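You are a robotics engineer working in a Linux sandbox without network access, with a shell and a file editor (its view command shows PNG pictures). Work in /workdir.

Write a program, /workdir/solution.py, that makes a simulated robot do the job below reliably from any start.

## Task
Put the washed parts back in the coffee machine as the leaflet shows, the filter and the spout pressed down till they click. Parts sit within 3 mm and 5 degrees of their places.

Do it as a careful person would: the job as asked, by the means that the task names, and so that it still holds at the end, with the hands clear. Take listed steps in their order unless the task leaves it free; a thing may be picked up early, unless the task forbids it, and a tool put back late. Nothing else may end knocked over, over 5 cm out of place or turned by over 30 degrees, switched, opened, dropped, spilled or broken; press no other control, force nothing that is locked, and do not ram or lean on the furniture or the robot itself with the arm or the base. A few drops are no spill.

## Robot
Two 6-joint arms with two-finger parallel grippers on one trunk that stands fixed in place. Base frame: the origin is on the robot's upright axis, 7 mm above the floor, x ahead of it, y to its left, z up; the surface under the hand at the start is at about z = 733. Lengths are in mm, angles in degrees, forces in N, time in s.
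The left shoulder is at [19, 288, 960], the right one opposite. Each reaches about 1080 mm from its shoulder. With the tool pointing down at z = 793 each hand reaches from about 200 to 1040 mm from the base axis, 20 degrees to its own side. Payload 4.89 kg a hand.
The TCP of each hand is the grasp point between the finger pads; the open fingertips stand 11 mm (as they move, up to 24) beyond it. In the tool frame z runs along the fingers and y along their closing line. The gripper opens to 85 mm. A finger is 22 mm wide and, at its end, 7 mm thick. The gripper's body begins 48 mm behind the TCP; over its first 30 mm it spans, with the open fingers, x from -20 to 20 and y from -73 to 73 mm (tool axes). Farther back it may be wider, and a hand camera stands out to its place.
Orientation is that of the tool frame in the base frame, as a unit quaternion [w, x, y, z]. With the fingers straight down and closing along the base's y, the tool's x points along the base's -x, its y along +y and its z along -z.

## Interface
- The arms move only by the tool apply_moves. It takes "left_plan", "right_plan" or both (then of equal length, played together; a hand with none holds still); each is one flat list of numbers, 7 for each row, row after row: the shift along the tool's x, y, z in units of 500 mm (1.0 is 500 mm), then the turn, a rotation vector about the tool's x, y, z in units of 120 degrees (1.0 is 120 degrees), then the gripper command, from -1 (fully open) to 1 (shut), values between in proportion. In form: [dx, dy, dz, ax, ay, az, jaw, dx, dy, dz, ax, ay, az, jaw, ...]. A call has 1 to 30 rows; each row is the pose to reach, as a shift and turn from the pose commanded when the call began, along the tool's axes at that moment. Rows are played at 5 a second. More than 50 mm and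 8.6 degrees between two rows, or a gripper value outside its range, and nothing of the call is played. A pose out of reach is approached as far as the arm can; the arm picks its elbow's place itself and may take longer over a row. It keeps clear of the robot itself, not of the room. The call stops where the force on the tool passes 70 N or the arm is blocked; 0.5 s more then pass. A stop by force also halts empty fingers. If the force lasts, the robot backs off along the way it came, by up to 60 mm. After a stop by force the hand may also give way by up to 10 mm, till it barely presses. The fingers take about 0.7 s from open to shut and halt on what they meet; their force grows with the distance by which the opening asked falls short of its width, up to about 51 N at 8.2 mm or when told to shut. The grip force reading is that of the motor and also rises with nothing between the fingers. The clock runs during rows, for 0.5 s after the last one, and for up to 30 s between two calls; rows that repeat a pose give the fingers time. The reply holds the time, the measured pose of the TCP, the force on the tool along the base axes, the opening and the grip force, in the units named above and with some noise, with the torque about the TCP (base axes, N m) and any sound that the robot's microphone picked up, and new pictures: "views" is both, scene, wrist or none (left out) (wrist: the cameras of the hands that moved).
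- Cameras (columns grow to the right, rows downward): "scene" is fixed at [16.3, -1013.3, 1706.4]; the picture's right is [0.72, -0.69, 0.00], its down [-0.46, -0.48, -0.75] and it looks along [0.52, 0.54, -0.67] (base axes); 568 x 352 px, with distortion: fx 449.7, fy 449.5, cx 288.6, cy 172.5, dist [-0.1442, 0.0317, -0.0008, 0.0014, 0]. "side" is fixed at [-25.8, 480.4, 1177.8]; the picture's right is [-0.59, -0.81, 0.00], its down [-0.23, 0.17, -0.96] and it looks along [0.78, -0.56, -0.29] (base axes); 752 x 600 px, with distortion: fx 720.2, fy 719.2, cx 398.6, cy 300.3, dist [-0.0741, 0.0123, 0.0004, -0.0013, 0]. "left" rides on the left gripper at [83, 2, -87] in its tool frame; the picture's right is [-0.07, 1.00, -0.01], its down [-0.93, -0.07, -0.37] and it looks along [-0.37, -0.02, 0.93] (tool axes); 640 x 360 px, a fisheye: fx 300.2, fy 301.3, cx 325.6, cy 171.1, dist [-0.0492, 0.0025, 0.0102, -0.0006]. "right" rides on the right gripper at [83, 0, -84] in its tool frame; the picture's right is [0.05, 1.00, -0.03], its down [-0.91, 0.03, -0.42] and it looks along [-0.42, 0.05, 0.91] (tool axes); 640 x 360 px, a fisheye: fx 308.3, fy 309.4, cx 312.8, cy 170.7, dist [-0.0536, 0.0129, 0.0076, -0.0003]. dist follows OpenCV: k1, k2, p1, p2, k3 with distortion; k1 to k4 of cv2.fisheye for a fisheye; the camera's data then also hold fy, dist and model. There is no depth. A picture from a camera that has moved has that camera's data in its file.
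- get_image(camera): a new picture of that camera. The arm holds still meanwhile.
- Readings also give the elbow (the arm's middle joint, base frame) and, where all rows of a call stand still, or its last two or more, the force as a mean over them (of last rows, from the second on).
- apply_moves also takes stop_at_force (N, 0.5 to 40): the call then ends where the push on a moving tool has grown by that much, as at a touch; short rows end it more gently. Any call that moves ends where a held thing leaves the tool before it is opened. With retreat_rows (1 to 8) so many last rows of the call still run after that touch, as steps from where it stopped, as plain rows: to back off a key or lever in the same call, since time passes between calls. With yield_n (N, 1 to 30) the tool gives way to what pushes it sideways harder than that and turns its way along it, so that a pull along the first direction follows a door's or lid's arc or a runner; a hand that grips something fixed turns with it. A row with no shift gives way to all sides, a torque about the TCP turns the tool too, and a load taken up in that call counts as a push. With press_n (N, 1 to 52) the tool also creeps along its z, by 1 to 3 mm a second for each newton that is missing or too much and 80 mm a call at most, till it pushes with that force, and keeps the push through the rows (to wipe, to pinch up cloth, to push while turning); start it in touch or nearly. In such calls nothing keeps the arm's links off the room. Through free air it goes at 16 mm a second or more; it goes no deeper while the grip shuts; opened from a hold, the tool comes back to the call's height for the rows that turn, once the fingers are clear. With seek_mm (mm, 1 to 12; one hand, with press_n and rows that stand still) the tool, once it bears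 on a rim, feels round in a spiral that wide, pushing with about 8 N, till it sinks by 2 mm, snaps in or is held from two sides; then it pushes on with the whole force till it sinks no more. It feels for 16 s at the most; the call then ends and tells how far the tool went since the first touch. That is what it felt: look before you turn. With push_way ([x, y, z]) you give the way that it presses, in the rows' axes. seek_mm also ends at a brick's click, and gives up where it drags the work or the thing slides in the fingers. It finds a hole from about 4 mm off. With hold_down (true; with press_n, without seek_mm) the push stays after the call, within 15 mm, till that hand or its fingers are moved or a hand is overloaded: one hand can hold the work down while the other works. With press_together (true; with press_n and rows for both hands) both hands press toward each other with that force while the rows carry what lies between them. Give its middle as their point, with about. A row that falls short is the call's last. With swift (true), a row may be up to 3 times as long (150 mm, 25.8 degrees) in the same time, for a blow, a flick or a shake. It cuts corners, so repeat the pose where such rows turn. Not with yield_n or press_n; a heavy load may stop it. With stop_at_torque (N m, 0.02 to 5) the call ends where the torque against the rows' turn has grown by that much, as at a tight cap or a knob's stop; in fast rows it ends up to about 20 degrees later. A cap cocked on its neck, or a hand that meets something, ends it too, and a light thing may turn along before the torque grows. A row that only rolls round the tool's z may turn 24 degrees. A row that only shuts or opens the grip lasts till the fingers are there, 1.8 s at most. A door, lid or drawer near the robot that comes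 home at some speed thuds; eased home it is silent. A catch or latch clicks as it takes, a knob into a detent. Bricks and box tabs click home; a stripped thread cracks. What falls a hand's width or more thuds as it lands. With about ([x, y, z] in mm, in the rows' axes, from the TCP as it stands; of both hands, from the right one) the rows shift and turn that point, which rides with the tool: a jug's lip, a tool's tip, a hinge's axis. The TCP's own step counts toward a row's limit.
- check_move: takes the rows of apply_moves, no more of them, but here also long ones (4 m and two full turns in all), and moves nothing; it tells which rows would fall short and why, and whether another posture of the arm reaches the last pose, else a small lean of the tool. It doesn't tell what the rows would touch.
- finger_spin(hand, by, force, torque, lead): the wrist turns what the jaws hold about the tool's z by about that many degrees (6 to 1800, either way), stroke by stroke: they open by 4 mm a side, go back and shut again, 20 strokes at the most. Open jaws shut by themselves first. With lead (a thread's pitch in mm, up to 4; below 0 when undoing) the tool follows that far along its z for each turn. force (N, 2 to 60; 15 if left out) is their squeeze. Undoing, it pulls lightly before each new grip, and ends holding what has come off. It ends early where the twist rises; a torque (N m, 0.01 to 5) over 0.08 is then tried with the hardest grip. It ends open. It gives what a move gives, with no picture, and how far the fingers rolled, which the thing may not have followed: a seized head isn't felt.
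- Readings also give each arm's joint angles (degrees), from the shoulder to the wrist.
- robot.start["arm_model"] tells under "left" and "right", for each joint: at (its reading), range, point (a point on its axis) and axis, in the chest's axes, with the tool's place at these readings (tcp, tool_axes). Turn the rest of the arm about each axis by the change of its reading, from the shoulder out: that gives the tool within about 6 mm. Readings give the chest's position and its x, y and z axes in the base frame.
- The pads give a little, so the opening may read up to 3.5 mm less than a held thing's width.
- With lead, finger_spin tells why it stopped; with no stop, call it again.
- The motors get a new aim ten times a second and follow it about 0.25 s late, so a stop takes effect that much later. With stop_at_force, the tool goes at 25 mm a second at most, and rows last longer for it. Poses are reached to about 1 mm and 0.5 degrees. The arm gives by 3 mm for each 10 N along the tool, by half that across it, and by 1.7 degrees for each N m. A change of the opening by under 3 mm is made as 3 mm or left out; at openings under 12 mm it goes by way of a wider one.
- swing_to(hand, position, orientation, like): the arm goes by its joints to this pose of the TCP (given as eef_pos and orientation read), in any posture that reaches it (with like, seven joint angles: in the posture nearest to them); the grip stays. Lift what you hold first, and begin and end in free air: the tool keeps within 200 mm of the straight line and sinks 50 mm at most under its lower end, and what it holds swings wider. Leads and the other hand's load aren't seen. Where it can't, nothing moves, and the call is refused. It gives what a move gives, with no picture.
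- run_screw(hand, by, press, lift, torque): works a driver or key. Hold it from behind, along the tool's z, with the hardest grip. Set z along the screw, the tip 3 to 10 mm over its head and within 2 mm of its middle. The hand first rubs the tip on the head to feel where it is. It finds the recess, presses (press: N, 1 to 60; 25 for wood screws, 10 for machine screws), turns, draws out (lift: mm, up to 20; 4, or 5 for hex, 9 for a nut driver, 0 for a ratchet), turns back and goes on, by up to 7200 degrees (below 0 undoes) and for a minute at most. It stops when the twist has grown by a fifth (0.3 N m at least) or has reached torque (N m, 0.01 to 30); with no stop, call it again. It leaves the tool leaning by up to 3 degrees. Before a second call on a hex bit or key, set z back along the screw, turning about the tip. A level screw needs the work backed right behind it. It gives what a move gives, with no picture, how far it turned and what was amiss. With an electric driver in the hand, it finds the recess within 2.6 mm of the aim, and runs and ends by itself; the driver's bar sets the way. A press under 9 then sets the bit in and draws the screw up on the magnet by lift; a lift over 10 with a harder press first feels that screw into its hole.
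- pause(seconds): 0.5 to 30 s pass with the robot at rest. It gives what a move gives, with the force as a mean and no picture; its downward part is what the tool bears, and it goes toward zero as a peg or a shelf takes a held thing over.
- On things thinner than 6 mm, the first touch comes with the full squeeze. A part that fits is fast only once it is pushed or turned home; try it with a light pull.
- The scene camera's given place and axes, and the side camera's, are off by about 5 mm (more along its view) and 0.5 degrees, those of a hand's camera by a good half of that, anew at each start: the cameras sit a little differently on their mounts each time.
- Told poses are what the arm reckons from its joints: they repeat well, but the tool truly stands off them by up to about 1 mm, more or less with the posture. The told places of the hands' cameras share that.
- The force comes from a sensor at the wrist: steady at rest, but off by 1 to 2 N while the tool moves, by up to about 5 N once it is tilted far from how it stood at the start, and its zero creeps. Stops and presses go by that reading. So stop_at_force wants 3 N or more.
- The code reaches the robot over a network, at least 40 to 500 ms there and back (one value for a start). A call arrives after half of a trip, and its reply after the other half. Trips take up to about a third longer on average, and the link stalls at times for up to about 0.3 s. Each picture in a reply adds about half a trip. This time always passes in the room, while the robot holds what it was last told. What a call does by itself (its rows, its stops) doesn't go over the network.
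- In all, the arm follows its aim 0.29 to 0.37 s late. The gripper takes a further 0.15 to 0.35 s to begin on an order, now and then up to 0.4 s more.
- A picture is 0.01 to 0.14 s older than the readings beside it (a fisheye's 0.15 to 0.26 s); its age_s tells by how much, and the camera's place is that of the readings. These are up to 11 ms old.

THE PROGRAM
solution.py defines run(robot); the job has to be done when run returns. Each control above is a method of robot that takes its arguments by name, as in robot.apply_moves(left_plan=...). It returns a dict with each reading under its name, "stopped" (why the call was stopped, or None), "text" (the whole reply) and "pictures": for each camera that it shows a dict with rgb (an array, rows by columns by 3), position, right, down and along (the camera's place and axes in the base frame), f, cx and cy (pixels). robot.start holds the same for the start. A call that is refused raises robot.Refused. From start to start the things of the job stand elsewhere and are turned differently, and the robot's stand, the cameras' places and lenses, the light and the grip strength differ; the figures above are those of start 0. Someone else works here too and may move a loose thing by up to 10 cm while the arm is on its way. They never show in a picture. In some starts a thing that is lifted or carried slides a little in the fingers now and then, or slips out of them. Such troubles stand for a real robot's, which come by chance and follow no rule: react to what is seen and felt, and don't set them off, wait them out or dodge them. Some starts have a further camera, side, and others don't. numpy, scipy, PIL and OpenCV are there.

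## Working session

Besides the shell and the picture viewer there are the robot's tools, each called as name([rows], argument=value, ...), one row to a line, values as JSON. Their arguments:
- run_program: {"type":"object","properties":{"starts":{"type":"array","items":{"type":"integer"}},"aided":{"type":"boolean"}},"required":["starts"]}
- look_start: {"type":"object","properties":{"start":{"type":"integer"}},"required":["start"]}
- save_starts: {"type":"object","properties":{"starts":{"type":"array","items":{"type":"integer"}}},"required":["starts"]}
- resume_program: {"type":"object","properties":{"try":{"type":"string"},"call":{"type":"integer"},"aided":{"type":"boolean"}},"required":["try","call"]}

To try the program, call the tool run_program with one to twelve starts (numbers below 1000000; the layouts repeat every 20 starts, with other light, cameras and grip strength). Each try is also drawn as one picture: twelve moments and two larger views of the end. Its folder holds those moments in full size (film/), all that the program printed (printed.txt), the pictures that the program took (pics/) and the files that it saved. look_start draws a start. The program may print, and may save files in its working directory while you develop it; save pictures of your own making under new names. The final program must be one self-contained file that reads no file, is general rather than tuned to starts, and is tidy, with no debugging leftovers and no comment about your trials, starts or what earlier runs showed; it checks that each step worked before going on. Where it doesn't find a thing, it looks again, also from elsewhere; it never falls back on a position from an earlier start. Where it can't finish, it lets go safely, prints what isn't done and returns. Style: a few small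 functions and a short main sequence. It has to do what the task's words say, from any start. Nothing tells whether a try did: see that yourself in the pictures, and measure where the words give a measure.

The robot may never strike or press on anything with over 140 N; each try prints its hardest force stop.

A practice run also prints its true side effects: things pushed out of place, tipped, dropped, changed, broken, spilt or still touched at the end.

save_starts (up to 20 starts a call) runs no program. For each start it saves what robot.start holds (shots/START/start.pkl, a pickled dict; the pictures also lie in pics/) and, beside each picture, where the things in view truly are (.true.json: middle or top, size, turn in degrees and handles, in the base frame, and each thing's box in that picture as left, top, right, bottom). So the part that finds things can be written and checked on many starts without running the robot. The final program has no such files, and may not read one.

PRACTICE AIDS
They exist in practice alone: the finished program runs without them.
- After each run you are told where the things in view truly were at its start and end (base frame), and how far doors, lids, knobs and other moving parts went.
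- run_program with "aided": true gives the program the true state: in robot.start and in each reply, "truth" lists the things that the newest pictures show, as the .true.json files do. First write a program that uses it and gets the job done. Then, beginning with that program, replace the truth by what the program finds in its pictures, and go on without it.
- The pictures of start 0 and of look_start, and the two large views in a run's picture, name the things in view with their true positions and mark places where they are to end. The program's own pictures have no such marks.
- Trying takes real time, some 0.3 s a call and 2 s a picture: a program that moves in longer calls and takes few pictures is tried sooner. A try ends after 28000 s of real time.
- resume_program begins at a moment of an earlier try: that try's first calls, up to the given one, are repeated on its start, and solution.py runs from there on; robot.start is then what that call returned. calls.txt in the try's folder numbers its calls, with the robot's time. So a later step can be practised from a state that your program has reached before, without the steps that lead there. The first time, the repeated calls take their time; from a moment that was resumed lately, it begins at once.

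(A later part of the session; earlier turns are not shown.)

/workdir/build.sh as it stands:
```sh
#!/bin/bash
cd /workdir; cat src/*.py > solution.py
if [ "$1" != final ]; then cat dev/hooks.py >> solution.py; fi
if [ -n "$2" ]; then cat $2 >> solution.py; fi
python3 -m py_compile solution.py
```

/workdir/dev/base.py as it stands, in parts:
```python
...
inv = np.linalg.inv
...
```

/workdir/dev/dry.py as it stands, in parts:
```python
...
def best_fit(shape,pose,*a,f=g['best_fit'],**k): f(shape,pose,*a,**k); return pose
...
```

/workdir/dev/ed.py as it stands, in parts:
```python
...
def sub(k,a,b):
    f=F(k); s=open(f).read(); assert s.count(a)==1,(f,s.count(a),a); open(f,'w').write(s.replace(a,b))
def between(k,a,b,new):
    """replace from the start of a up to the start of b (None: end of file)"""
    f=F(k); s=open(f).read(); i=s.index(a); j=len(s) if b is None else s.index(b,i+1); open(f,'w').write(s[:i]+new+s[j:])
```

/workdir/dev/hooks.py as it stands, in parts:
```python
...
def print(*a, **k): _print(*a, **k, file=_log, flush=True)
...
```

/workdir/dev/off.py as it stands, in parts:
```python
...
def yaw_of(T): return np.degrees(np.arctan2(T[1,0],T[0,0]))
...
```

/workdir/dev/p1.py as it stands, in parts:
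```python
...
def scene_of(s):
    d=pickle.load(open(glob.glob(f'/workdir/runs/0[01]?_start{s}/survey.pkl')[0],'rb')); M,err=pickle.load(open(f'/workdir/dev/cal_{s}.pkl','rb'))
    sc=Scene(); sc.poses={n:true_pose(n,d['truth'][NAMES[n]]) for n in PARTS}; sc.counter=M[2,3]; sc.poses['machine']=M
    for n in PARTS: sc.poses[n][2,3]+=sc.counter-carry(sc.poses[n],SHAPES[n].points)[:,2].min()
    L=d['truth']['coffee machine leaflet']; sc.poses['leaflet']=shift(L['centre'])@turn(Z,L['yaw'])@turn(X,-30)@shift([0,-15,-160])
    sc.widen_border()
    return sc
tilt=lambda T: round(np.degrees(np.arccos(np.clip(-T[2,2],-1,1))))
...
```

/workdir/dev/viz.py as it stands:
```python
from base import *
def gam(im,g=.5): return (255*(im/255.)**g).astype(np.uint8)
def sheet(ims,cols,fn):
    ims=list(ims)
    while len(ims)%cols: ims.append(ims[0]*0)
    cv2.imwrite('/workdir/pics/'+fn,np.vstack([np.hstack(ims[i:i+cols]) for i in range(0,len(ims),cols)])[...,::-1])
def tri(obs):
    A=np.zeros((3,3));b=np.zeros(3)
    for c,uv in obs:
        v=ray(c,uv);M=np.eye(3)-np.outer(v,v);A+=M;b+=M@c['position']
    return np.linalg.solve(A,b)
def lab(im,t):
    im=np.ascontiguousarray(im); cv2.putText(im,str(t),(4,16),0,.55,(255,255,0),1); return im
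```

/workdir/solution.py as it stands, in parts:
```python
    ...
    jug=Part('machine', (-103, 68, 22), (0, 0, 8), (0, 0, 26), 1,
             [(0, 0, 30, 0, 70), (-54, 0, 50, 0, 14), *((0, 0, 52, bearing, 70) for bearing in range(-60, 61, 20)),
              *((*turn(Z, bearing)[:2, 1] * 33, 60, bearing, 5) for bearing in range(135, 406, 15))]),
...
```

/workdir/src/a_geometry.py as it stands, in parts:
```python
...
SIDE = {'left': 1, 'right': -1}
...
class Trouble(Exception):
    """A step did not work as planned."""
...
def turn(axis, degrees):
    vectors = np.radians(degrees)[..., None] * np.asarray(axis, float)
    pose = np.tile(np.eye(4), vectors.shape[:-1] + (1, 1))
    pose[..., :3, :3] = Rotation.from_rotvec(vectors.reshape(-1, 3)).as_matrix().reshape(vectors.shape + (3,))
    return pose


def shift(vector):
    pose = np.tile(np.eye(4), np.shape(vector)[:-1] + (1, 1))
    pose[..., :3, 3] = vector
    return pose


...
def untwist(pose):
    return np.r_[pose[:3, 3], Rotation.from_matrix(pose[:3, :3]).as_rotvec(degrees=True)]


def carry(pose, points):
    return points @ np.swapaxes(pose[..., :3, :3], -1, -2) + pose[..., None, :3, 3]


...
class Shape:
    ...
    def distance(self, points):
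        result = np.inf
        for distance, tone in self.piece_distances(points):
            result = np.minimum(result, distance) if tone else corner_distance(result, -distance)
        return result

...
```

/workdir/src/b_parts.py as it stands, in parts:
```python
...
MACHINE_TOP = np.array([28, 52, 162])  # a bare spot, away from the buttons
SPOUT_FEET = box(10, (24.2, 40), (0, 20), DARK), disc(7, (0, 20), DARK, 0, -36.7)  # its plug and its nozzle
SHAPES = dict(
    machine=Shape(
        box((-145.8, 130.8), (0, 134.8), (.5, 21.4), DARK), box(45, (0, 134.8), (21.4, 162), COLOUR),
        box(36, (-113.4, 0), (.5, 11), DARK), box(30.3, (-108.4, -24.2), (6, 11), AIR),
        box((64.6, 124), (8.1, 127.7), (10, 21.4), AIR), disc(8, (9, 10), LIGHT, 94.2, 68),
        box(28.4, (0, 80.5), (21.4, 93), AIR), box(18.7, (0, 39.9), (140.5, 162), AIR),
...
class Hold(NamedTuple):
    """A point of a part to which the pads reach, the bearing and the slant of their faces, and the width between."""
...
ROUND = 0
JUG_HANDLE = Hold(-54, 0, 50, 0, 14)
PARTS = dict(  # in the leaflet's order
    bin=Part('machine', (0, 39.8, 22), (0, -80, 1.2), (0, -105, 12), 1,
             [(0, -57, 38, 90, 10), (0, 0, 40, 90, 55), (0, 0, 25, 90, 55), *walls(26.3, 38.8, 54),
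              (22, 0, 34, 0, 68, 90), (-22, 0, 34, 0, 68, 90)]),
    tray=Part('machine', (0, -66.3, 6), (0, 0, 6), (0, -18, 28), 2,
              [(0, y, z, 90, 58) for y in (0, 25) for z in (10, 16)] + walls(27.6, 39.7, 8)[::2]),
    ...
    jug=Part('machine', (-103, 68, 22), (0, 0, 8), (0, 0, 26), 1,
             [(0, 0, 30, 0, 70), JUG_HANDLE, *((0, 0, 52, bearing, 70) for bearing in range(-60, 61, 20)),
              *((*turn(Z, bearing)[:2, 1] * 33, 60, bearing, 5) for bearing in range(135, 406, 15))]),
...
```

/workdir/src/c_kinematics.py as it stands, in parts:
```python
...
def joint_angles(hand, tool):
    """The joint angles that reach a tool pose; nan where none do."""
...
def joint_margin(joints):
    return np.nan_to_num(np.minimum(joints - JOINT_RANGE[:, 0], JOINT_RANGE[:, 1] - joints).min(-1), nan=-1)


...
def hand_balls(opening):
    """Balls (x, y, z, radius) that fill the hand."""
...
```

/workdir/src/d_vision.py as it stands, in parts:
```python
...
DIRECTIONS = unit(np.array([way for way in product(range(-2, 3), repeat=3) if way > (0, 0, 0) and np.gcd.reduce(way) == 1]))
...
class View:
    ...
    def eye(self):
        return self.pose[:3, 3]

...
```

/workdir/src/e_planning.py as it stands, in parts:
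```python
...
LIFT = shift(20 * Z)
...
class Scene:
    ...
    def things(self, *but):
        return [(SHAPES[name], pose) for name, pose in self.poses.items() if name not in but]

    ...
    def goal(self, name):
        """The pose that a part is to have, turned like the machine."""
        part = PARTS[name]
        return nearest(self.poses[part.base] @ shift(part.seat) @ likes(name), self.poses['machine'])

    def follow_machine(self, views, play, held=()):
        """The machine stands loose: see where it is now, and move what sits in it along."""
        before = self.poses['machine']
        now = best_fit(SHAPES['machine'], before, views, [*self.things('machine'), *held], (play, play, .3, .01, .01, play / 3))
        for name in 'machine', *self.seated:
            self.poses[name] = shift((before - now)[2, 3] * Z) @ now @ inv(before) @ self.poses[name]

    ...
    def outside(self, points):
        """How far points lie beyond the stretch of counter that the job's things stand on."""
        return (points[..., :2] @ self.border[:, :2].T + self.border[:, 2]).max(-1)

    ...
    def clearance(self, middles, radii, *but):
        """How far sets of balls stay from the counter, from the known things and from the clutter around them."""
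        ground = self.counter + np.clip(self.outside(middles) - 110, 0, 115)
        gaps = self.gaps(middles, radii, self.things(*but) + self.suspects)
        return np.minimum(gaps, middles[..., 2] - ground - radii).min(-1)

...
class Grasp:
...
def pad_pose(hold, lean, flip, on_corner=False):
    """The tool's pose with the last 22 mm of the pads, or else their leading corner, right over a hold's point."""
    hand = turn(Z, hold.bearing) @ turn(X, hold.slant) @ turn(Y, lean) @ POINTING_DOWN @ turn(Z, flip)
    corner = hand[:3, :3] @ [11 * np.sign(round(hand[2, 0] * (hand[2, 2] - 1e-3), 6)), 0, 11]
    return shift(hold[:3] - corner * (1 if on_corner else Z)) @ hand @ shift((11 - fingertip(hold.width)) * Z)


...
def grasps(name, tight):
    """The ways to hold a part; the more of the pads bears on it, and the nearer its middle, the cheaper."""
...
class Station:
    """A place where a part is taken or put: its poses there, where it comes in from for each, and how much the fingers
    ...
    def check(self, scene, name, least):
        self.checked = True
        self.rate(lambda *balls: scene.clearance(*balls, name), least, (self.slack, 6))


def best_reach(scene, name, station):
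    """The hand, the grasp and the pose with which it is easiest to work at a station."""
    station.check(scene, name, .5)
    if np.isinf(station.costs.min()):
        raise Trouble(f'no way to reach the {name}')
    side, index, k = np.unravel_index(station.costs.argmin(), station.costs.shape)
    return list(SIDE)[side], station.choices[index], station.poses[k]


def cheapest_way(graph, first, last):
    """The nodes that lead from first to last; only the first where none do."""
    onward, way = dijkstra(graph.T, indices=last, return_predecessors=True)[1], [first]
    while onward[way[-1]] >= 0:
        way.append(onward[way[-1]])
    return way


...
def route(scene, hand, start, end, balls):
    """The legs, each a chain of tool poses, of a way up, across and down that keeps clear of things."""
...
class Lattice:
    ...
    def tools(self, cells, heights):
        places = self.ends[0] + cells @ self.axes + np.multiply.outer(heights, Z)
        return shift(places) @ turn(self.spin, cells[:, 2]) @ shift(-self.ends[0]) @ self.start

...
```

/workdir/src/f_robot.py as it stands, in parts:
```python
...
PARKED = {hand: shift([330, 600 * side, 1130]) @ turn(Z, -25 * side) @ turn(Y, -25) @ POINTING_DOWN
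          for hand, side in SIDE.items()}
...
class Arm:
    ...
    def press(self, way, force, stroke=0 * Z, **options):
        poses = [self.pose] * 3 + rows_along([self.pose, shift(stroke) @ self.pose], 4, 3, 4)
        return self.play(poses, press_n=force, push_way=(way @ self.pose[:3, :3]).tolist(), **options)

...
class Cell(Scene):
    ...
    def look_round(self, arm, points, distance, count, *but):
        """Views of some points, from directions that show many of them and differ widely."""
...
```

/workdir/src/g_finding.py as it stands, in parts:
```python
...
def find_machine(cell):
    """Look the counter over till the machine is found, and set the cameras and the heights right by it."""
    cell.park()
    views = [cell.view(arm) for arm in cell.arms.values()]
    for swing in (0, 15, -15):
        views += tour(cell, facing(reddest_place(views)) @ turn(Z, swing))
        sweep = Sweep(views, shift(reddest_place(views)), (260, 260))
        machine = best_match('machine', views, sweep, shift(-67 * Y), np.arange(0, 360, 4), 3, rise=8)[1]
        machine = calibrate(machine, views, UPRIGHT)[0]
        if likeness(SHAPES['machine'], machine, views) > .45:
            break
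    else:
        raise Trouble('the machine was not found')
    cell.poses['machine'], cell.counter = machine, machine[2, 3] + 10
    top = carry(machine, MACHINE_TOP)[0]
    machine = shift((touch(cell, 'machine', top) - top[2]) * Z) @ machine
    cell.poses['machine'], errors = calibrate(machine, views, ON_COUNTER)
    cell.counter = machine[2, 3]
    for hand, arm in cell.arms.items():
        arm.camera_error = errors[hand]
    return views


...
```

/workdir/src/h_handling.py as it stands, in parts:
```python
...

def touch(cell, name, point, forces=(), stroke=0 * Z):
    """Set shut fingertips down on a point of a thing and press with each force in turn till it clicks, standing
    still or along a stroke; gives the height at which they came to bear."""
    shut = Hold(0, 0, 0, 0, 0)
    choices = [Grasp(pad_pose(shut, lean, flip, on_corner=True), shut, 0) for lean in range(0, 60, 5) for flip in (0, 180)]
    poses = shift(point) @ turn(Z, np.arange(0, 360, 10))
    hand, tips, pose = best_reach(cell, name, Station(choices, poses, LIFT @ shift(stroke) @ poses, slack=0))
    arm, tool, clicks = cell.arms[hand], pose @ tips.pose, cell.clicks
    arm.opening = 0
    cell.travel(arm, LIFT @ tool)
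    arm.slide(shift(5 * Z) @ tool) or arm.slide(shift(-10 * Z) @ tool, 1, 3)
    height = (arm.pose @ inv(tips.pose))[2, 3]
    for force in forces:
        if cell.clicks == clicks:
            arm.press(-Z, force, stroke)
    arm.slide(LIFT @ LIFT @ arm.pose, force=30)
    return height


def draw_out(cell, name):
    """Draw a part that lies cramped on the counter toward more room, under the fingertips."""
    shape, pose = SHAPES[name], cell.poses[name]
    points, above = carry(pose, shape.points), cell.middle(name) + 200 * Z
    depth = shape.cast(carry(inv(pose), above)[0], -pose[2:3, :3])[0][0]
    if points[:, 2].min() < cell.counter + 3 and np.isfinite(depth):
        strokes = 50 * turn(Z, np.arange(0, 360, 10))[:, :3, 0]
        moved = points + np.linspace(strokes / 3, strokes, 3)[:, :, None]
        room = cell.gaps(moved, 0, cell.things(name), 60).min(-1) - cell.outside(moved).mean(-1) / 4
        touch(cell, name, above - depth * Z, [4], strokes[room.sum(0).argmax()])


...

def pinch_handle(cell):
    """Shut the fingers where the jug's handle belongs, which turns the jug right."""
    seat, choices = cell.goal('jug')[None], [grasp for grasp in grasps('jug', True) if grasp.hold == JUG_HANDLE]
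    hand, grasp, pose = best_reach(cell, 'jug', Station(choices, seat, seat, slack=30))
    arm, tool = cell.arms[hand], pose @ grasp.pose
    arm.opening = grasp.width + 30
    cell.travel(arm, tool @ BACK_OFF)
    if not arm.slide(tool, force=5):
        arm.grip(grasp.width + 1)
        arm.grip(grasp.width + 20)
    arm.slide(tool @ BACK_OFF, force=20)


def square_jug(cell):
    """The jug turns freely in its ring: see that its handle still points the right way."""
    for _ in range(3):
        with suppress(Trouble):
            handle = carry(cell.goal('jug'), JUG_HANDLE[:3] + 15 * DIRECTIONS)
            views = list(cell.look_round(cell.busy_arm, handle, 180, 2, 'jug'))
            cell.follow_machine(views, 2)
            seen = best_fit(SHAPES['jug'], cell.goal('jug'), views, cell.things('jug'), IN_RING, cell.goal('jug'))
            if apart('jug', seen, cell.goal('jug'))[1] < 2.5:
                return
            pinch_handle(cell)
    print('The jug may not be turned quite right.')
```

```bash
cd /workdir/dev && cat p1.py off.py | head -80; cat rs.py; cat rs.txt; cat ed.py; cat par.sh
```

```text
from off import *
import os,off
def scene_of(s):
    d=pickle.load(open(glob.glob(f'/workdir/runs/0[01]?_start{s}/survey.pkl')[0],'rb')); M,err=pickle.load(open(f'/workdir/dev/cal_{s}.pkl','rb'))
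    sc=Scene(); sc.poses={n:true_pose(n,d['truth'][NAMES[n]]) for n in PARTS}; sc.counter=M[2,3]; sc.poses['machine']=M
    for n in PARTS: sc.poses[n][2,3]+=sc.counter-carry(sc.poses[n],SHAPES[n].points)[:,2].min()
    L=d['truth']['coffee machine leaflet']; sc.poses['leaflet']=shift(L['centre'])@turn(Z,L['yaw'])@turn(X,-30)@shift([0,-15,-160])
    sc.widen_border()
    return sc
tilt=lambda T: round(np.degrees(np.arccos(np.clip(-T[2,2],-1,1))))
def plot(sc,n,loads):
    im=np.full((300,520,3),255,np.uint8); F=inv(facing(sc.poses['machine'][:3,3])); px=lambda p:np.int32(np.c_[260-carry(F,p)[:,1]*.45,(1130-carry(F,p)[:,0])*.45])
    for S,T in sc.things():
        for p in px(carry(T,S.points)): cv2.circle(im,p,0,(0,0,0),-1)
    for T in loads:
        P=carry(T,SHAPES[n].points); h=P[:,2].min()-sc.counter
        cv2.polylines(im,[cv2.convexHull(px(P))],True,(0,200,0) if h<22 else (255,160,0) if h<60 else (255,0,0))
    return lab(im,n)
if __name__=='__main__':
  for s in map(int,sys.argv[1:]):
    sc=scene_of(s); t0=time.time(); out=[]; at=dict(PARKED); ims=[]
    for n in PARTS:
        o=n[:6]+':'
        try:
            for k in range(4):
                h,g,sl,a,b,last=plan(sc,n); o+='*'*(sl<16)+f'{h[0].upper()}{g.width}/{tilt(a@g.pose)}'+(f'>{tilt(b@g.pose)}' if tilt(a@g.pose)!=tilt(b@g.pose) else '')
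                route(sc,h,at[h],a@g.pose@BACK_OFF,hand_balls(min(85,g.width+16)))
                P=carry(inv(g.pose),SHAPES[n].points[::3]); del sc.poses[n]
                legs=low_route(sc,h,LIFT@a@g.pose,(shift(sc.goal(n)[:3,:3]@PARTS[n].entry) if last else LIFT)@b@g.pose,np.vstack([hand_balls(g.width),np.c_[P,0*P[:,0]]]),carry(inv(g.pose),SHAPES[n].centre)[0])
                T=np.vstack(legs); H=carry(T,P)[...,2].min(1)-sc.counter
                o+=('!high' if len(legs[0])>1 else '')+'(%d)'%H.max(); ims.append(plot(sc,n,T[::3]@inv(g.pose)))
                at=dict(PARKED); at[h]=b@g.pose@BACK_OFF; sc.poses[n]=b
                if last: break
        except Trouble as e: o+='!!'+str(e)[:8]; sc.poses[n]=sc.goal(n); at=dict(PARKED)
        if '*' in o or '!' in o or os.environ.get('ALL'): out.append(o)
    print(s,*out,round(time.time()-t0),flush=True); sheet(ims,3,'a.png')
import resource; print(resource.getrusage(0).ru_maxrss//1000,"MB") if __name__=="__main__" else 0
"""offline helpers: load src as a module, survey data as Views, truth as poses"""
import glob,pickle,sys,time
exec(''.join(open(f).read() for f in sorted(glob.glob('/workdir/src/*.py'))))
import base as B
from viz import sheet,lab,gam
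NAMES=dict(bin='capsule bin',tray='drip tray',grid='cup grid',tank='water tank',filter='water filter',tank_lid='tank lid',jug='milk frother jug',whisk='frother whisk',frother_lid='frother lid',holder='capsule holder',spout='coffee spout',machine='coffee machine')
def true_pose(n,t):
    R=turn(Z,t['yaw'])@turn(Y,t['tilt']); return shift(t['centre'])@R@shift(-SHAPES[n].centre)
def survey_data(s):
    d=pickle.load(open(glob.glob(f'/workdir/runs/0[01]?_start{s}/survey.pkl')[0],'rb'))
    V=[View(c,c['hand'],B.cam_pose(c),[(finger_shape(85),c['tool']),(finger_shape(85),c['other'])]) for c in d['pics']]
    return d,V
def yaw_of(T): return np.degrees(np.arctan2(T[1,0],T[0,0]))
def draw(v,items,size=360,pad=14,things=()):
    uv=[v.outline(s,T,things)[1] for s,T in items]; u2=v.project(carry(items[0][1],items[0][0].points)).clip(0,[640,360])
    m=(u2.min(0)+u2.max(0))/2; k=size/(np.ptp(u2,axis=0).max()+2*pad)
    im=cv2.warpAffine(gam(v.picture['rgb']),np.c_[np.eye(2)*k,size/2-m*k],(size,size),flags=cv2.INTER_CUBIC)
    for u,col in zip(uv,[(0,255,0),(255,0,0),(255,255,0),(0,255,255)]*9):
        for p in (u-m)*k+size/2: cv2.circle(im,tuple(int(round(x*16)) for x in np.clip(p,-999,9999)),9,col,-1,cv2.LINE_AA,4)
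    return im
np.set_printoptions(precision=2,suppress=True,linewidth=200)
def calibrated(s):
    d,V=survey_data(s); M,err=pickle.load(open(f'/workdir/dev/cal_{s}.pkl','rb'))
    for v in V: v.pose=v.pose@err[v.hand]
    return d,V,M
def load_view(run,k):
    d=pickle.load(open(glob.glob(f'/workdir/runs/{run}/v{k:04d}.pkl')[0],'rb'))
    return d,View(d['pic'],d['hand'],d['pose'],[(finger_shape(w),T) for w,T in d['tools'].values()])
def scene_from(d):
    sc=Scene(); vars(sc).update(d['other']); sc.poses=dict(d['poses']); return sc
class FakeArm(Arm):
    pose=None; width=None
    def __init__(s,d,h): vars(s).update(d['arms'][h]); s.width,s.pose=d['tools'][h]
def cell_from(d):
    c=Cell.__new__(Cell); Scene.__init__(c); vars(c).update(d['other']); c.poses=dict(d['poses']); c.arms={h:FakeArm(d,h) for h in SIDE}; return c
def _run(robot):
    """practice from a saved moment: RS maps start -> (run, call, parts)"""
    import os, glob
    k = int(os.getcwd().split('start')[-1].split('_')[0]); run, call, names = eval(open('/workdir/dev/rs.txt').read())[k]
    files = sorted(glob.glob(f'/workdir/runs/{run}_start{k}/v*.pkl')); load = lambda f: _pk.load(open(f, 'rb'))
    d = load(f'/workdir/runs/{run}_start{k}/s{call:04d}.pkl'); c = Cell(robot); vars(c).update(d['other'])
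    for h, a in c.arms.items(): a.camera_error = d['arms'][h]['camera_error']
    c.first_views = [View(e['pic'], e['hand'], camera_pose(e['pic']) @ c.arms[e['hand']].camera_error, [(finger_shape(w), T) for w, T in e['tools'].values()]) for e in map(load, files[:16])]
    for n in names: install(c, n)
    clear_hands(c)
{122:('025',344,['tank_lid']),133:('025',343,['tank_lid']),130:('025',200,['filter'])}
import glob
def F(k): return glob.glob(f'/workdir/src/{k}_*.py')[0] if len(k)==1 else '/workdir/'+k
def sub(k,a,b):
    f=F(k); s=open(f).read(); assert s.count(a)==1,(f,s.count(a),a); open(f,'w').write(s.replace(a,b))
def between(k,a,b,new):
    """replace from the start of a up to the start of b (None: end of file)"""
    f=F(k); s=open(f).read(); i=s.index(a); j=len(s) if b is None else s.index(b,i+1); open(f,'w').write(s[:i]+new+s[j:])
#!/bin/bash
# par.sh script N : run over indices 0..N on two cores
export OMP_NUM_THREADS=1; (python3 $1 $(seq 0 2 $2) > /tmp/o1 2>&1 & python3 $1 $(seq 1 2 $2) > /tmp/o2 2>&1; wait); sort -s -n /tmp/o1 /tmp/o2
```

```bash
cd /workdir/dev && cat > q14.py <<'E'
from p1 import *
import off
for s in (1,5,12,14,16,18,19):
    sc=scene_of(s)
    for n in list(PARTS)[:9]: sc.poses[n]=sc.goal(n)
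    g=sc.goal('jug')[None]
    print(s,'jug',g[0,:3,3],'yaw',round(yaw_of(g[0])),'handle',carry(g[0],np.array([-60,0,60]))[0],'outside',sc.outside(carry(g[0],np.array([-60,0,60]))))
    for H in (Hold(-58,0,62,0,14),Hold(-62,0,66,0,14),Hold(-50,0,66,0,14)):
      PARTS['jug'].holds=[H]; grasps.cache_clear(); o=[]
      for slack in (30,20,12):
        st=Station(grasps('jug',True),g,g,slack); k=np.isfinite(st.costs).sum()
        try: h,G,P=best_reach(sc,'jug',st); o.append(f'{slack}:{h[0]}{tilt(P@G.pose)}')
        except Trouble: o.append(f'{slack}:NO({k})')
      print('  ',H[:3],len(grasps('jug',True)),*o)
E
OMP_NUM_THREADS=1 python3 q14.py
```

```text
1 jug [932.77 -35.06 766.8 ] yaw -107 handle [950.68  22.21 826.8 ] outside [-105.48]
   (-58, 0, 62) 116 30:r30 20:r30 12:r30
   (-62, 0, 66) 86 30:r30 20:r30 12:r30
   (-50, 0, 66) 88 30:r27 20:r27 12:r27
5 jug [961.24 -22.68 766.02] yaw -145 handle [1010.5    11.59  826.  ] outside [-36.72]
   (-58, 0, 62) 116 30:r32 20:r32 12:r32
   (-62, 0, 66) 86 30:r35 20:r35 12:r35
   (-50, 0, 66) 88 30:r30 20:r30 12:r30
12 jug [939.39 -28.66 767.73] yaw -96 handle [945.98  30.99 827.72] outside [-39.01]
   (-58, 0, 62) 116 30:NO(14) 20:NO(14) 12:NO(14)
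   (-62, 0, 66) 86 30:NO(2) 20:NO(2) 12:NO(2)
   (-50, 0, 66) 88 30:NO(4) 20:NO(4) 12:NO(4)
14 jug [993.21 -59.17 756.67] yaw -138 handle [1037.64  -18.85  816.68] outside [-50.84]
   (-58, 0, 62) 116 30:NO(12) 20:NO(12) 12:NO(12)
   (-62, 0, 66) 86 30:NO(2) 20:NO(2) 12:NO(2)
   (-50, 0, 66) 88 30:NO(2) 20:NO(2) 12:NO(2)
16 jug [957.29  -7.56 770.29] yaw -102 handle [969.91  51.09 830.29] outside [-81.65]
   (-58, 0, 62) 116 30:NO(6) 20:NO(6) 12:NO(6)
   (-62, 0, 66) 86 30:NO(2) 20:NO(2) 12:NO(2)
   (-50, 0, 66) 88 30:NO(2) 20:NO(2) 12:NO(2)
18 jug [945.32 -64.4  759.17] yaw -113 handle [969.04  -9.28 819.17] outside [-54.26]
   (-58, 0, 62) 116 30:r28 20:r28 12:r28
   (-62, 0, 66) 86 30:r30 20:r30 12:r30
   (-50, 0, 66) 88 30:r25 20:r25 12:r25
19 jug [930.33  24.38 770.12] yaw -106 handle [947.36  81.92 830.12] outside [-96.09]
   (-58, 0, 62) 116 30:NO(14) 20:NO(14) 12:NO(14)
   (-62, 0, 66) 86 30:NO(2) 20:NO(2) 12:NO(2)
   (-50, 0, 66) 88 30:NO(4) 20:NO(4) 12:NO(4)
```

```bash
cd /workdir/dev && cat > /tmp/e1.py <<'E'
from ed import *
between('h','def touch(cell','def draw_out','''def poise(cell, name, point, stroke):
    """Bring shut fingertips over a point, clear of all but the named thing and with room for a stroke; gives the arm
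    and the pose at which they are on the point."""
    shut = Hold(0, 0, 0, 0, 0)
    choices = [Grasp(pad_pose(shut, lean, flip, on_corner=True), shut, 0) for lean in range(0, 60, 5) for flip in (0, 180)]
    poses = shift(point) @ turn(Z, np.arange(0, 360, 10))
    station = Station(choices, poses, LIFT @ shift(stroke) @ poses, slack=0)
    station.check(cell, name, .5)
    if np.isinf(station.costs.min()):
        raise Trouble('the fingertips cannot get there')
    side, index, k = np.unravel_index(station.costs.argmin(), station.costs.shape)
    arm, tool = cell.arms[list(SIDE)[side]], poses[k] @ choices[index].pose
    arm.opening = 0
    cell.travel(arm, LIFT @ tool)
    return arm, tool


def touch(cell, name, point, forces=(), stroke=0 * Z):
    """Set shut fingertips down on a point of a thing and press with each force in turn till it clicks, standing
    still or along a stroke; gives how far over the point they came to bear."""
    (arm, tool), clicks = poise(cell, name, point, stroke), cell.clicks
    arm.slide(shift(5 * Z) @ tool) or arm.slide(shift(-10 * Z) @ tool, 1, 3)
    height = (carry(arm.pose @ inv(tool), point) - point)[0, 2]
    for force in forces:
        if cell.clicks == clicks:
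            arm.press(-Z, force, stroke)
    arm.slide(LIFT @ LIFT @ arm.pose, force=30)
    return height


''')
between('h','def pinch_handle','def square_jug','''def push_handle(cell, error):
    """Push the jug's handle, which stands turned by that angle, sideways to where it belongs."""
    start, end = (carry(cell.goal('jug') @ turn(Z, angle), JUG_HANDLE)[0] for angle in (error + 35 * np.sign(error), 0))
    arm, tool = poise(cell, None, start, (end - start) / 2)
    cell.poses['jug'], tools, balls = cell.goal('jug'), shift(np.linspace(0, end - start, 100)) @ tool, hand_balls(0)
    free = cell.clearance(carry(tools, balls[:, :3]), balls[:, 3]) > 1
    if not arm.slide(tool, force=4):
        arm.slide(tools[free.argmin()], 2, 4)
        arm.slide(tool)
    arm.slide(LIFT @ LIFT @ arm.pose, force=20)


''')
between('h','def square_jug',None,'''def square_jug(cell):
    """The jug turns freely in its ring: see that its handle still points the right way."""
    for _ in range(4):
        with suppress(Trouble):
            views = list(cell.look_round(cell.busy_arm, carry(cell.goal('jug'), JUG_HANDLE + 20 * DIRECTIONS), 180, 2, 'jug'))
            cell.follow_machine(views, 2)
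            goal = cell.goal('jug')
            cell.poses['jug'] = best_fit(SHAPES['jug'], goal, views, cell.things('jug'), IN_RING, goal)
            error = untwist(inv(goal) @ cell.poses['jug'])[5]
            if abs(error) < 2.7:
                return
            push_handle(cell, error)
    print('The jug may not be turned quite right.')


''')
between('e','def best_reach','def cheapest_way','')
sub('b',"JUG_HANDLE = Hold(-54, 0, 50, 0, 14)\n","")
sub('b',"(0, 0, 30, 0, 70), JUG_HANDLE,","(0, 0, 30, 0, 70), (-54, 0, 50, 0, 14),")
sub('b',"SPOUT_FEET =","JUG_HANDLE = np.array([-62, 0, 50])\nSPOUT_FEET =")
sub('g',"""    top = carry(machine, MACHINE_TOP)[0]
    machine = shift((touch(cell, 'machine', top) - top[2]) * Z) @ machine
""","""    machine = shift(touch(cell, 'machine', carry(machine, MACHINE_TOP)[0]) * Z) @ machine
""")
E
PYTHONPATH=. python3 /tmp/e1.py
cat > q15.py <<'E'
from p1 import *
import off
class A:
    def __init__(s,h): s.hand=h; s.pose=np.eye(4); s.log=[]
    def slide(s,t,*a,**k): s.pose=t; s.log.append(t); return False
for s in map(int,sys.argv[1:]):
    sc=scene_of(s); sc.arms={h:A(h) for h in SIDE}; used=[]
    def travel(arm,t): route(sc,arm.hand,PARKED[arm.hand],t,np.vstack([hand_balls(85),hand_balls(0)])); used.append(arm); arm.log=[]
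    sc.travel=travel
    for n in list(PARTS)[:9]: sc.poses[n]=sc.goal(n)
    o=[]
    for e in (6,-6):
        g=sc.goal('jug'); sc.poses['jug']=g@turn(Z,e)
        try:
            push_handle(sc,e); a=used[-1]; T=inv(g)@a.log[1]; b=hand_balls(0); c=carry(T,b[:,:3]); d=SHAPES['jug'].distance(c)-b[:,3]; k=d.argmin()
            o.append(f'{a.hand[0]}{tilt(a.log[1])} gap {d[k]:.1f} ball {c[k].round()} m {min(joint_margin(joint_angles(a.hand,t)) for t in a.log):.0f}')
        except Trouble as t: o.append(str(t))
    print(s,*o,sep=' | ')
E
./par.sh q15.py 19
```

```text
0 | l5 gap 4.3 ball [-38. -22.  89.] m 13 | l15 gap 0.8 ball [-51.  14.  69.] m 6
1 | l40 gap 1.0 ball [-52. -11.  65.] m 47 | l30 gap 0.8 ball [-53.  12.  76.] m 6
2 | l5 gap 1.0 ball [-52. -14.  68.] m 30 | l10 gap 0.9 ball [-51.  14.  69.] m 26
3 | r5 gap 0.8 ball [-52. -14.  68.] m 14 | r10 gap 0.6 ball [-52.  13.  69.] m 14
4 | l5 gap 0.7 ball [-51. -14.  68.] m 40 | l5 gap 0.8 ball [-52.  14.  68.] m 27
5 | l40 gap 0.8 ball [-56. -11.  65.] m 36 | the fingertips cannot get there
6 | r5 gap 0.8 ball [-52. -14.  68.] m 54 | r5 gap 0.7 ball [-52.  13.  68.] m 55
7 | l5 gap 0.6 ball [-52. -13.  68.] m 40 | l5 gap 0.8 ball [-52.  14.  68.] m 27
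8 | r5 gap 0.6 ball [-52. -13.  68.] m 38 | r10 gap 0.8 ball [-51.  14.  69.] m 36
9 | l5 gap 4.3 ball [-38. -21.  89.] m 12 | l15 gap 0.9 ball [-51.  14.  69.] m 9
10 | l5 gap 0.6 ball [-52. -13.  68.] m 25 | l10 gap 0.8 ball [-52.  14.  69.] m 18
11 | l5 gap 0.7 ball [-52. -13.  68.] m 60 | l5 gap 0.8 ball [-52.  14.  68.] m 50
12 | l40 gap 1.0 ball [-51. -11.  65.] m 42 | l30 gap 0.8 ball [-53.  12.  76.] m 18
13 | l5 gap 1.0 ball [-52. -14.  68.] m 29 | l10 gap 0.9 ball [-52.  14.  69.] m 23
14 | l45 gap 1.0 ball [-54. -11.  66.] m 24 | the fingertips cannot get there
15 | r5 gap 0.7 ball [-51. -14.  68.] m 48 | r5 gap 0.8 ball [-52.  14.  68.] m 38
16 | l40 gap 0.7 ball [-51. -11.  65.] m 46 | l35 gap 0.9 ball [-54.  13.  76.] m 13
17 | l5 gap 1.0 ball [-52. -14.  68.] m 41 | l5 gap 0.9 ball [-52.  14.  68.] m 28
18 | l40 gap 0.7 ball [-51. -11.  65.] m 43 | the fingertips cannot get there
19 | l40 gap 1.0 ball [-51. -11.  65.] m 43 | l20 gap 0.8 ball [-51.  12.  77.] m -2
```

```bash
cd /workdir/dev && cat > q16.py <<'E'
from p1 import *
class A:
    def __init__(s,h): s.hand=h
for s in map(int,sys.argv[1:]):
    sc=scene_of(s); sc.arms={h:A(h) for h in SIDE}; sc.travel=lambda *a:0
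    for n in list(PARTS)[:9]: sc.poses[n]=sc.goal(n)
    g=sc.goal('jug'); sc.poses['jug']=g@turn(Z,-6)
    for x,z in product((-62,-68),(50,56,62)):
      o=[]
      for a in (20,28,35):
        try: arm,t=poise(sc,None,carry(g@turn(Z,-6-a),np.array([x,0,z]))[0],0*Z); o.append(f'{arm.hand[0]}{tilt(t)}')
        except Trouble: o.append('NO')
      print(s,x,z,*o)
E
OMP_NUM_THREADS=1 python3 q16.py 5 14 18; python3 ev.py '030_start2005' '030_start2014' 2>&1 | tail -20; ls /workdir/runs/030_start2005 | grep -v '^v0' | head -50
```

```text
5 -62 50 NO NO NO
5 -62 56 NO NO NO
5 -62 62 l40 l40 l40
5 -68 50 NO NO NO
5 -68 56 l45 NO NO
5 -68 62 l40 r40 r45
14 -62 50 NO NO NO
14 -62 56 NO NO NO
14 -62 62 NO NO NO
14 -68 50 NO NO NO
14 -68 56 NO NO NO
14 -68 62 NO NO NO
18 -62 50 l30 l40 NO
18 -62 56 l35 r30 r30
18 -62 62 r30 r30 r30
18 -68 50 l35 l35 r30
18 -68 56 l35 r30 r30
18 -68 62 r30 r30 r30
Traceback (most recent call last):
  File "/workdir/dev/ev.py", line 3, in <module>
    lo,hi=(list(map(int,sys.argv[2:]))+[0,9999][len(sys.argv)-2:])[:2]
           ~~~~^^^^^^^^^^^^^^^^^^^^^^^
ValueError: invalid literal for int() with base 10: '030_start2014'
calls.txt
film
film.png
log.txt
pics
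printed.txt
replies.txt
s0037.pkl
s0054.pkl
s0112.pkl
s0125.pkl
s0146.pkl
s0169.pkl
s0192.pkl
s0215.pkl
s0230.pkl
s0259.pkl
s0280.pkl
s0296.pkl
s0323.pkl
s0344.pkl
s0367.pkl
s0391.pkl
s0425.pkl
solution.py
```

```bash
cd /workdir && grep -n -A14 ' jug ' runs/030_start2014/log.txt | head -40; grep -n -A14 ' jug ' runs/030_start2005/log.txt | head -40; ls dev/q1[0-2].py; cat dev/q12.py
```

```text
22:#191 t578 jug left w70 tilt 50>50 [ 769. -275.  730.]
23- !#199 it is not where it was @move/pick/confirm
24-  rec #248 [-387. -270.   14.] C -5.4
25-  rec #262 [-276.  -15.   30.] C 18.9
26: search #204 jug [1064.8  117.6  770.3] up [-0.  0.  1.] 
27:#262 t820 jug left w70 tilt 50>50 [ 769. -275.  730.]
28:#277 t891 jug right w5 tilt 20>20 seat
29- #291 slid 0.0 M [-0.1  1.1]  in SEEK [ 5.6 -2.2  1.4]
30- sits [1.9 4.3] 0.80 
31-#301 t975 whisk right *w12 tilt 23>22 seat
32- #312 slid 0.0 M [-0.  -0.3]  in  [-0.2  0.5 -4.3]
33- sits [1.1 0.2] 0.47 
34-#321 t1040 frother_lid right w22 tilt 30>30 seat
35- #333 slid 0.0 M [ 0.3 -0. ]  in  [-0.1  0.  -0.1]
36- sits [0.4 0.4] 0.74 
37-#342 t1098 holder right w6 tilt 10>10 seat
38- #354 slid 0.0 M [0.4 0. ]  in  [-0.3 -0.1 -0.1]
39- sits [1.2 0.7] 0.67 
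40-#372 t1193 spout left w36 tilt 10>10 seat
41- #383 slid 0.0 M [-0.  -0.2]  in  [-0.5  1.5  1.6]
42- sits [2.6 2.3] 0.70 
29:#280 t954 jug right w70 tilt 10>10 [ 950. -238.  738.]
30:#296 t1013 jug right w5 tilt 20>20 seat
31- #307 slid 0.0 M [-0.2  0.5]  in SEEK [4.9 0.6 0.6]
32- ASKEW [1.6 6. ] 0.76 
33- ASKEW [1.5 5.9] 0.79 
34:#323 t1116 jug right w5 tilt 20>20 seat
35- #334 slid -3.7 M [-0.5  0.1]  in  [ 0.1  0.5 -3.8]
36- sits [0.4 1. ] 0.78 
37-#344 t1174 whisk left w12 tilt 40>40 seat
38- #357 slid 0.0 M [ 0.6 -0.8]  in  [ 0.1  0.3 -0.4]
39- sits [1.2 3. ] 0.40 
40-#367 t1254 frother_lid right w22 tilt 20>20 seat
41- #381 slid 0.0 M [ 0.5 -0.1]  in SEEK [-0.5  3.1 -0.4]
42- sits [1.8 0.9] 0.69 
43-#391 t1349 holder right w6 tilt 30>30 seat
44- #404 slid -0.0 M [0.9 0.1]  in SEEK [-2.2  0.3 13.9]
45- sits [1.5 0.6] 0.73 
46-#425 t1472 spout left w36 tilt 10>10 seat
47- #437 slid 0.0 M [-0.2 -0.2]  in SEEK [-0.9  0.5  4.2]
48- sits [1.  3.7] 0.71 
dev/q10.py
dev/q11.py
dev/q12.py
from off import *
# jug yaw seen in later inspections
for r,lo in (('2005',334),('2014',291)):
    d='030_start'+r; cur=None; groups=[]
    for f in sorted(glob.glob(f'/workdir/runs/{d}/v*.pkl')):
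        if int(f[-8:-4])<lo: continue
        D,v=load_view(d,int(f[-8:-4]))
        if D['who'].endswith('inspect'): cur=[(D,v,f)]; groups.append(cur)
        elif D['who'].startswith('inspect') and cur: cur.append((D,v,f))
    o=[]
    for g in groups:
        sc=scene_from(g[-1][0]); V=[x[1] for x in g]; sc.follow_machine(V,4); P=best_fit(SHAPES['jug'],sc.goal('jug'),V,sc.things('jug'),ASKEW); o.append(f"{g[0][2][-7:-4]}:{untwist(inv(sc.goal('jug'))@P)[5]:.1f}")
    print(r,*o)
```

```bash
cd /workdir/dev && cat > /tmp/e1.py <<'E'
from ed import *
sub('h','''def push_handle(cell, error):
    """Push the jug's handle, which stands turned by that angle, sideways to where it belongs."""
    start, end = (carry(cell.goal('jug') @ turn(Z, angle), JUG_HANDLE)[0] for angle in (error + 35 * np.sign(error), 0))
    arm, tool = poise(cell, None, start, (end - start) / 2)
''','''def push_handle(cell, error, spot):
    """Push the jug's handle, which stands turned by that angle, sideways at a spot to where it belongs."""
    start, end = (carry(cell.goal('jug') @ turn(Z, angle), spot)[0] for angle in (error + 30 * np.sign(error), 0))
    arm, tool = poise(cell, None, start, .7 * (end - start))
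''')
sub('h',"    for _ in range(4):\n        with suppress(Trouble):\n            views","    for higher in (0, 12, 0, 12):\n        with suppress(Trouble):\n            views")
sub('h',"push_handle(cell, error)\n","push_handle(cell, error, JUG_HANDLE + higher * Z)\n")
sub('b',"[-62, 0, 50]","[-68, 0, 50]")
E
PYTHONPATH=. python3 /tmp/e1.py
python3 - <<'E'
s=open('/workdir/dev/q15.py').read()
s=s.replace("            push_handle(sc,e);","            try: push_handle(sc,e,JUG_HANDLE)\n            except Trouble: push_handle(sc,e,JUG_HANDLE+12*Z); o.append('HI')\n           ")
open('/workdir/dev/q15.py','w').write(s)
E
./par.sh q15.py 19
```

```text
0 | HI | l15 gap 0.6 ball [-50. -13.  75.] m 33 | HI | l20 gap 0.7 ball [-58.  14.  73.] m 23
1 | HI | l25 gap 0.8 ball [-58. -11.  73.] m 40 | HI | l30 gap 0.9 ball [-58.  14.  73.] m 15
2 | HI | l5 gap 0.8 ball [-59. -14.  71.] m 30 | HI | l10 gap 0.6 ball [-58.  13.  72.] m 27
3 | HI | r5 gap 0.8 ball [-68. -11.  65.] m 12 | HI | r15 gap 0.7 ball [-59.  14.  72.] m 23
4 | HI | l5 gap 0.9 ball [-58. -14.  71.] m 40 | HI | l5 gap 0.6 ball [-58.  13.  71.] m 27
5 | HI | l35 gap 0.8 ball [-61.  -9.  76.] m 26 | the fingertips cannot get there
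6 | HI | r5 gap 1.0 ball [-58. -14.  71.] m 54 | HI | r5 gap 0.9 ball [-59.  14.  71.] m 55
7 | HI | l5 gap 0.8 ball [-58. -14.  71.] m 41 | HI | l5 gap 1.0 ball [-62.  11.  65.] m 29
8 | HI | l5 gap 0.9 ball [-59. -14.  71.] m 39 | HI | r10 gap 1.0 ball [-58.  14.  72.] m 35
9 | HI | l15 gap 0.9 ball [-50. -13.  75.] m 37 | HI | l20 gap 0.7 ball [-58.  13.  73.] m 24
10 | HI | l5 gap 0.9 ball [-58. -14.  71.] m 26 | HI | l10 gap 0.6 ball [-58.  13.  72.] m 22
11 | HI | l5 gap 0.9 ball [-59. -14.  71.] m 60 | HI | l5 gap 0.6 ball [-59.  13.  71.] m 50
12 | HI | l25 gap 0.8 ball [-58. -11.  73.] m 43 | HI | l25 gap 0.7 ball [-57.  13.  73.] m 5
13 | HI | l5 gap 0.8 ball [-58. -14.  71.] m 29 | HI | l10 gap 0.7 ball [-58.  14.  72.] m 26
14 | HI | l45 gap 0.7 ball [-61. -11.  72.] m 19 | the fingertips cannot get there
15 | HI | r5 gap 0.9 ball [-58. -14.  71.] m 48 | HI | r5 gap 0.6 ball [-58.  13.  71.] m 37
16 | HI | l25 gap 0.8 ball [-60. -11.  73.] m 38 | HI | l30 gap 0.8 ball [-58.  14.  73.] m 10
17 | HI | l5 gap 0.7 ball [-58. -14.  71.] m 41 | HI | l5 gap 0.8 ball [-58.  14.  71.] m 30
18 | HI | l30 gap 0.8 ball [-57. -10.  74.] m 36 | HI | r30 gap 0.6 ball [-68.  13.  73.] m 9
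19 | HI | l25 gap 0.8 ball [-58. -11.  73.] m 48 | HI | l25 gap 1.0 ball [-58.  14.  73.] m 20
```

```bash
cd /workdir/dev && cat > /tmp/e1.py <<'E'
from ed import *
sub('h',"poise(cell, None, start, .7 * (end - start))","poise(cell, None, start)")
sub('h',"def poise(cell, name, point, stroke):","def poise(cell, name, point, stroke=0 * Z):")
E
PYTHONPATH=. python3 /tmp/e1.py; ./par.sh q15.py 19
```

```text
0 | l0 gap 0.8 ball [-64. -14.  68.] m 15 | l20 gap 0.8 ball [-60.  12.  77.] m 20
1 | l15 gap 0.8 ball [-58. -11.  58.] m 23 | l30 gap 0.7 ball [-58.  12.  76.] m 14
2 | l5 gap 0.7 ball [-71. -13.  68.] m 32 | l10 gap 0.9 ball [-71.  13.  69.] m 27
3 | r5 gap 0.7 ball [-71. -13.  68.] m 19 | r10 gap 0.6 ball [-70.  13.  69.] m 14
4 | l5 gap 0.9 ball [-71. -13.  68.] m 41 | l5 gap 1.0 ball [-71.  13.  68.] m 26
5 | l25 gap 0.7 ball [-67. -11.  61.] m 6 | the fingertips cannot get there
6 | r5 gap 0.9 ball [-71. -13.  68.] m 57 | r5 gap 0.9 ball [-71.  13.  68.] m 59
7 | l5 gap 0.8 ball [-71. -13.  68.] m 40 | l5 gap 1.0 ball [-72.  13.  68.] m 27
8 | r5 gap 0.9 ball [-71. -13.  68.] m 40 | r5 gap 0.9 ball [-71.  13.  68.] m 25
9 | l0 gap 1.0 ball [-63. -14.  68.] m 17 | l20 gap 1.0 ball [-61.  12.  77.] m 22
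10 | l5 gap 0.8 ball [-71. -13.  68.] m 26 | l10 gap 0.6 ball [-58.  13.  69.] m 21
11 | l5 gap 0.9 ball [-71. -13.  68.] m 58 | l5 gap 0.9 ball [-71.  13.  68.] m 50
12 | l15 gap 0.6 ball [-51. -13.  63.] m 15 | l30 gap 0.8 ball [-60.  12.  76.] m 19
13 | l5 gap 0.9 ball [-71. -13.  68.] m 30 | l10 gap 0.9 ball [-71.  13.  69.] m 24
14 | l35 gap 0.9 ball [-61. -11.  64.] m 4 | the fingertips cannot get there
15 | r5 gap 0.9 ball [-71. -13.  68.] m 50 | r5 gap 1.0 ball [-71.  13.  68.] m 37
16 | l15 gap 0.9 ball [-56. -11.  58.] m 19 | l30 gap 0.9 ball [-58.  12.  76.] m 11
17 | l5 gap 0.9 ball [-71. -13.  68.] m 41 | l5 gap 0.9 ball [-72.  13.  68.] m 28
18 | r20 gap 0.7 ball [-71. -13.  64.] m 10 | r30 gap 4.0 ball [-32.  30.  88.] m 6
19 | l15 gap 0.6 ball [-51. -13.  63.] m 20 | l25 gap 0.8 ball [-56.  12.  77.] m 21
```

```bash
cd /workdir/dev && sed -i 's/for higher in (0, 12, 0, 12)/for higher in (0, 15, 0, 15)/' ../src/h_handling.py && sed -i 's/12\*Z/15*Z/' q15.py && OMP_NUM_THREADS=1 python3 q15.py 5 14; cat >> hooks.py <<'E'
_push_handle = push_handle
def push_handle(c, e, s):
    print(f' PUSH #{_st["n"]} error {e:.1f}'); return _push_handle(c, e, s)
_square_jug = square_jug
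def square_jug(c):
    _square_jug(c); print(f' jug yaw {untwist(inv(c.goal("jug")) @ c.poses["jug"])[5]:.1f}')
E
cat dry.py; cat ev.py; cd .. && ./build.sh && cd dev && OMP_NUM_THREADS=1 python3 dry.py 3 | tail -30
```

```text
5 | l25 gap 0.7 ball [-67. -11.  61.] m 6 | HI | l45 gap 0.8 ball [-67.  13.  76.] m 12
14 | l35 gap 0.9 ball [-61. -11.  64.] m 4 | the fingertips cannot get there
"""whole-job dry run of the built solution.py on a kinematic stand-in with mocked vision; catches coding errors"""
import sys,os,pickle,numpy as np,shutil
from p1 import scene_of,calibrated,B
s=int(sys.argv[1]); sc=scene_of(s%20); V=calibrated(s%20)[1]
g={'__name__':'x'}; shutil.rmtree(f'/tmp/dry/start{s}',True); os.makedirs(f'/tmp/dry/start{s}'); os.chdir(f'/tmp/dry/start{s}')
src=open('/workdir/solution.py').read().split('# appended to development'); exec(compile(src[0],'/workdir/solution.py','exec'),g)
from scipy.spatial.transform import Rotation
from numpy.linalg import inv,norm
twist,untwist=g['twist'],g['untwist']; S=dict(w=0); truth=dict(sc.poses)
class R:
    class Refused(Exception): pass
    start=pickle.load(open(f'/workdir/shots/{s%20}/start.pkl','rb')); st=dict(start)
    def apply_moves(s,**k):
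        h='left' if 'left_plan' in k else 'right'; rows=np.reshape(k[h+'_plan'],(-1,7)); assert len(rows)<=30 and np.isfinite(rows).all() and abs(rows[:,6]).max()<=1
        P=np.array([np.eye(4),*twist(rows[:,:6]*g['ROW_UNITS'])]); D=np.array([untwist(inv(a)@b) for a,b in zip(P,P[1:])])
        assert norm(D[:,:3],axis=1).max()<50 and norm(D[:,3:],axis=1).max()<8.6
        import json; json.dumps(k)
        T=B.read_pose(s.st,h)@P[-1]; s.st=dict(s.st); s.st[h+'_eef_pos']=T[:3,3]; s.st[h+'_orientation']=np.roll(Rotation.from_matrix(T[:3,:3]).as_quat(),1); s.st['stopped']=None; s.st['text']='heard: snap'*(k.get('press_n',0)>30)
        s.st[h+'_grip_width']=max(S['w'],(1-rows[-1,6])*42.5); s.st['time']+=len(rows)/5
        return s.st
def survey(c): c.park(); c.poses,c.counter,c.first_views=dict(sc.poses),sc.counter,V; c.widen_border()
def plan(c,n,p=g['plan']): r=p(c,n); S['w']=r.grasp.width; return r
def best_fit(shape,pose,*a,f=g['best_fit'],**k): f(shape,pose,*a,**k); return pose
g.update(survey=survey,plan=plan,best_fit=best_fit,likeness=lambda *a:.7,fresh_places=lambda c,n,v,l:[truth[n][:3,3]],recognise=lambda c,n,*a:(20,truth[n]))
g['fit']=lambda shape,pose,*a,**k:pose
if len(src)>1: exec('#'+src[1],g)
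g['run'](R())
if len(src)>1: print(*[l[:110] for l in open('log.txt').read().split('\n') if not l.startswith(('#',' sits',' #',' search','  rec','  ends',' ['))][-14:],sep='\n')
"""ev.py RUNGLOB [first [last]] : eventful log lines, compact"""
import sys,glob,re
lo,hi=(list(map(int,sys.argv[2:]))+[0,9999][len(sys.argv)-2:])[:2]
for d in sorted(glob.glob('/workdir/runs/'+sys.argv[1])):
    out=[]; head=None; k=0; seeks=0; same=0; lastT=None
    for l in open(d+'/log.txt').read().split('\n'):
        m=re.search(r'#(\d+)',l); k=int(m[1]) if m else k
        l=re.sub(r'-?0\.(?=[ \]])','0',l); l=re.sub(r'\.(?=[ \]])','',l); l=re.sub(r'\s+',' ',l).replace('[ ','[').replace(' ]',']'); l=re.sub(r'(?<![\d])0\.','.',l)
        if not l or not lo<=k<=hi: continue
        if l.startswith('#'): head=re.sub(r' t\d+| tilt','',l).replace(' right ',' R ').replace(' left ',' L '); same=0; lastT=None; out+=['\n'+head]*('*' in l); head=None if '*' in l else head; continue
        if l.startswith(' sits') or 'heard: snap' in l or l.startswith('survey') and 'set()' in l or 'dropped @' in l: continue
        if re.match(r' #.* in (SEEK )?\[',l): seeks+='SEEK' in l; continue
        if l.startswith(' !'):
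            t=l.split(' ',2)[2]; same=same+1 if t==lastT else 0; lastT=t; l=re.sub(r'@.*/(\w+/\w+)$',r'@\1',l)
        if same: out+=['+']*l.startswith(' !'); continue
        if 'left the tool' in l or 'the held thing' in l: continue
        l=re.sub(r' rec #\d+ \[.*\] C',' C',l); l=re.sub(r' real .*','',l)
        if l.startswith(' search'):
            m=re.match(r' search #\d+ \w+ \[(.*?)\] up (\[.*?\])(?: ERR \[(.*?)\] tilt (.*))?',l); l=' at '+','.join(str(round(float(x))) for x in m[1].split())+(f' e{sum(float(x)**2 for x in m[3].split())**.5:.1f} t{m[4]}' if m[3] else ' up'+m[2])+';'
        if head: out.append('\n'+head); head=None
        out.append(l if l[0]==' ' else ' '+l)
    print('==',d.split('/')[-1],'seeks',seeks,''.join(out))
survey  counter 750.1 missing set()
 jug yaw 0.0
 jug yaw 0.0
 jug yaw 0.0
 jug yaw 0.0
calls 316 sim 642.0000000000016 real 53 in calls 0
```

```bash
cd /workdir && echo "{2005:('030',391,['frother_lid']),2014:('030',342,['frother_lid'])}" > dev/rs.txt && ./build.sh dev dev/rs.py && sed -n '389,393p' runs/030_start2005/calls.txt | cut -c1-200
```

```text
389 1342.1 s apply_moves
390 1347.8 s apply_moves
391 1349.4 s apply_moves
392 1356.5 s apply_moves
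393 1358.9 s apply_moves
```

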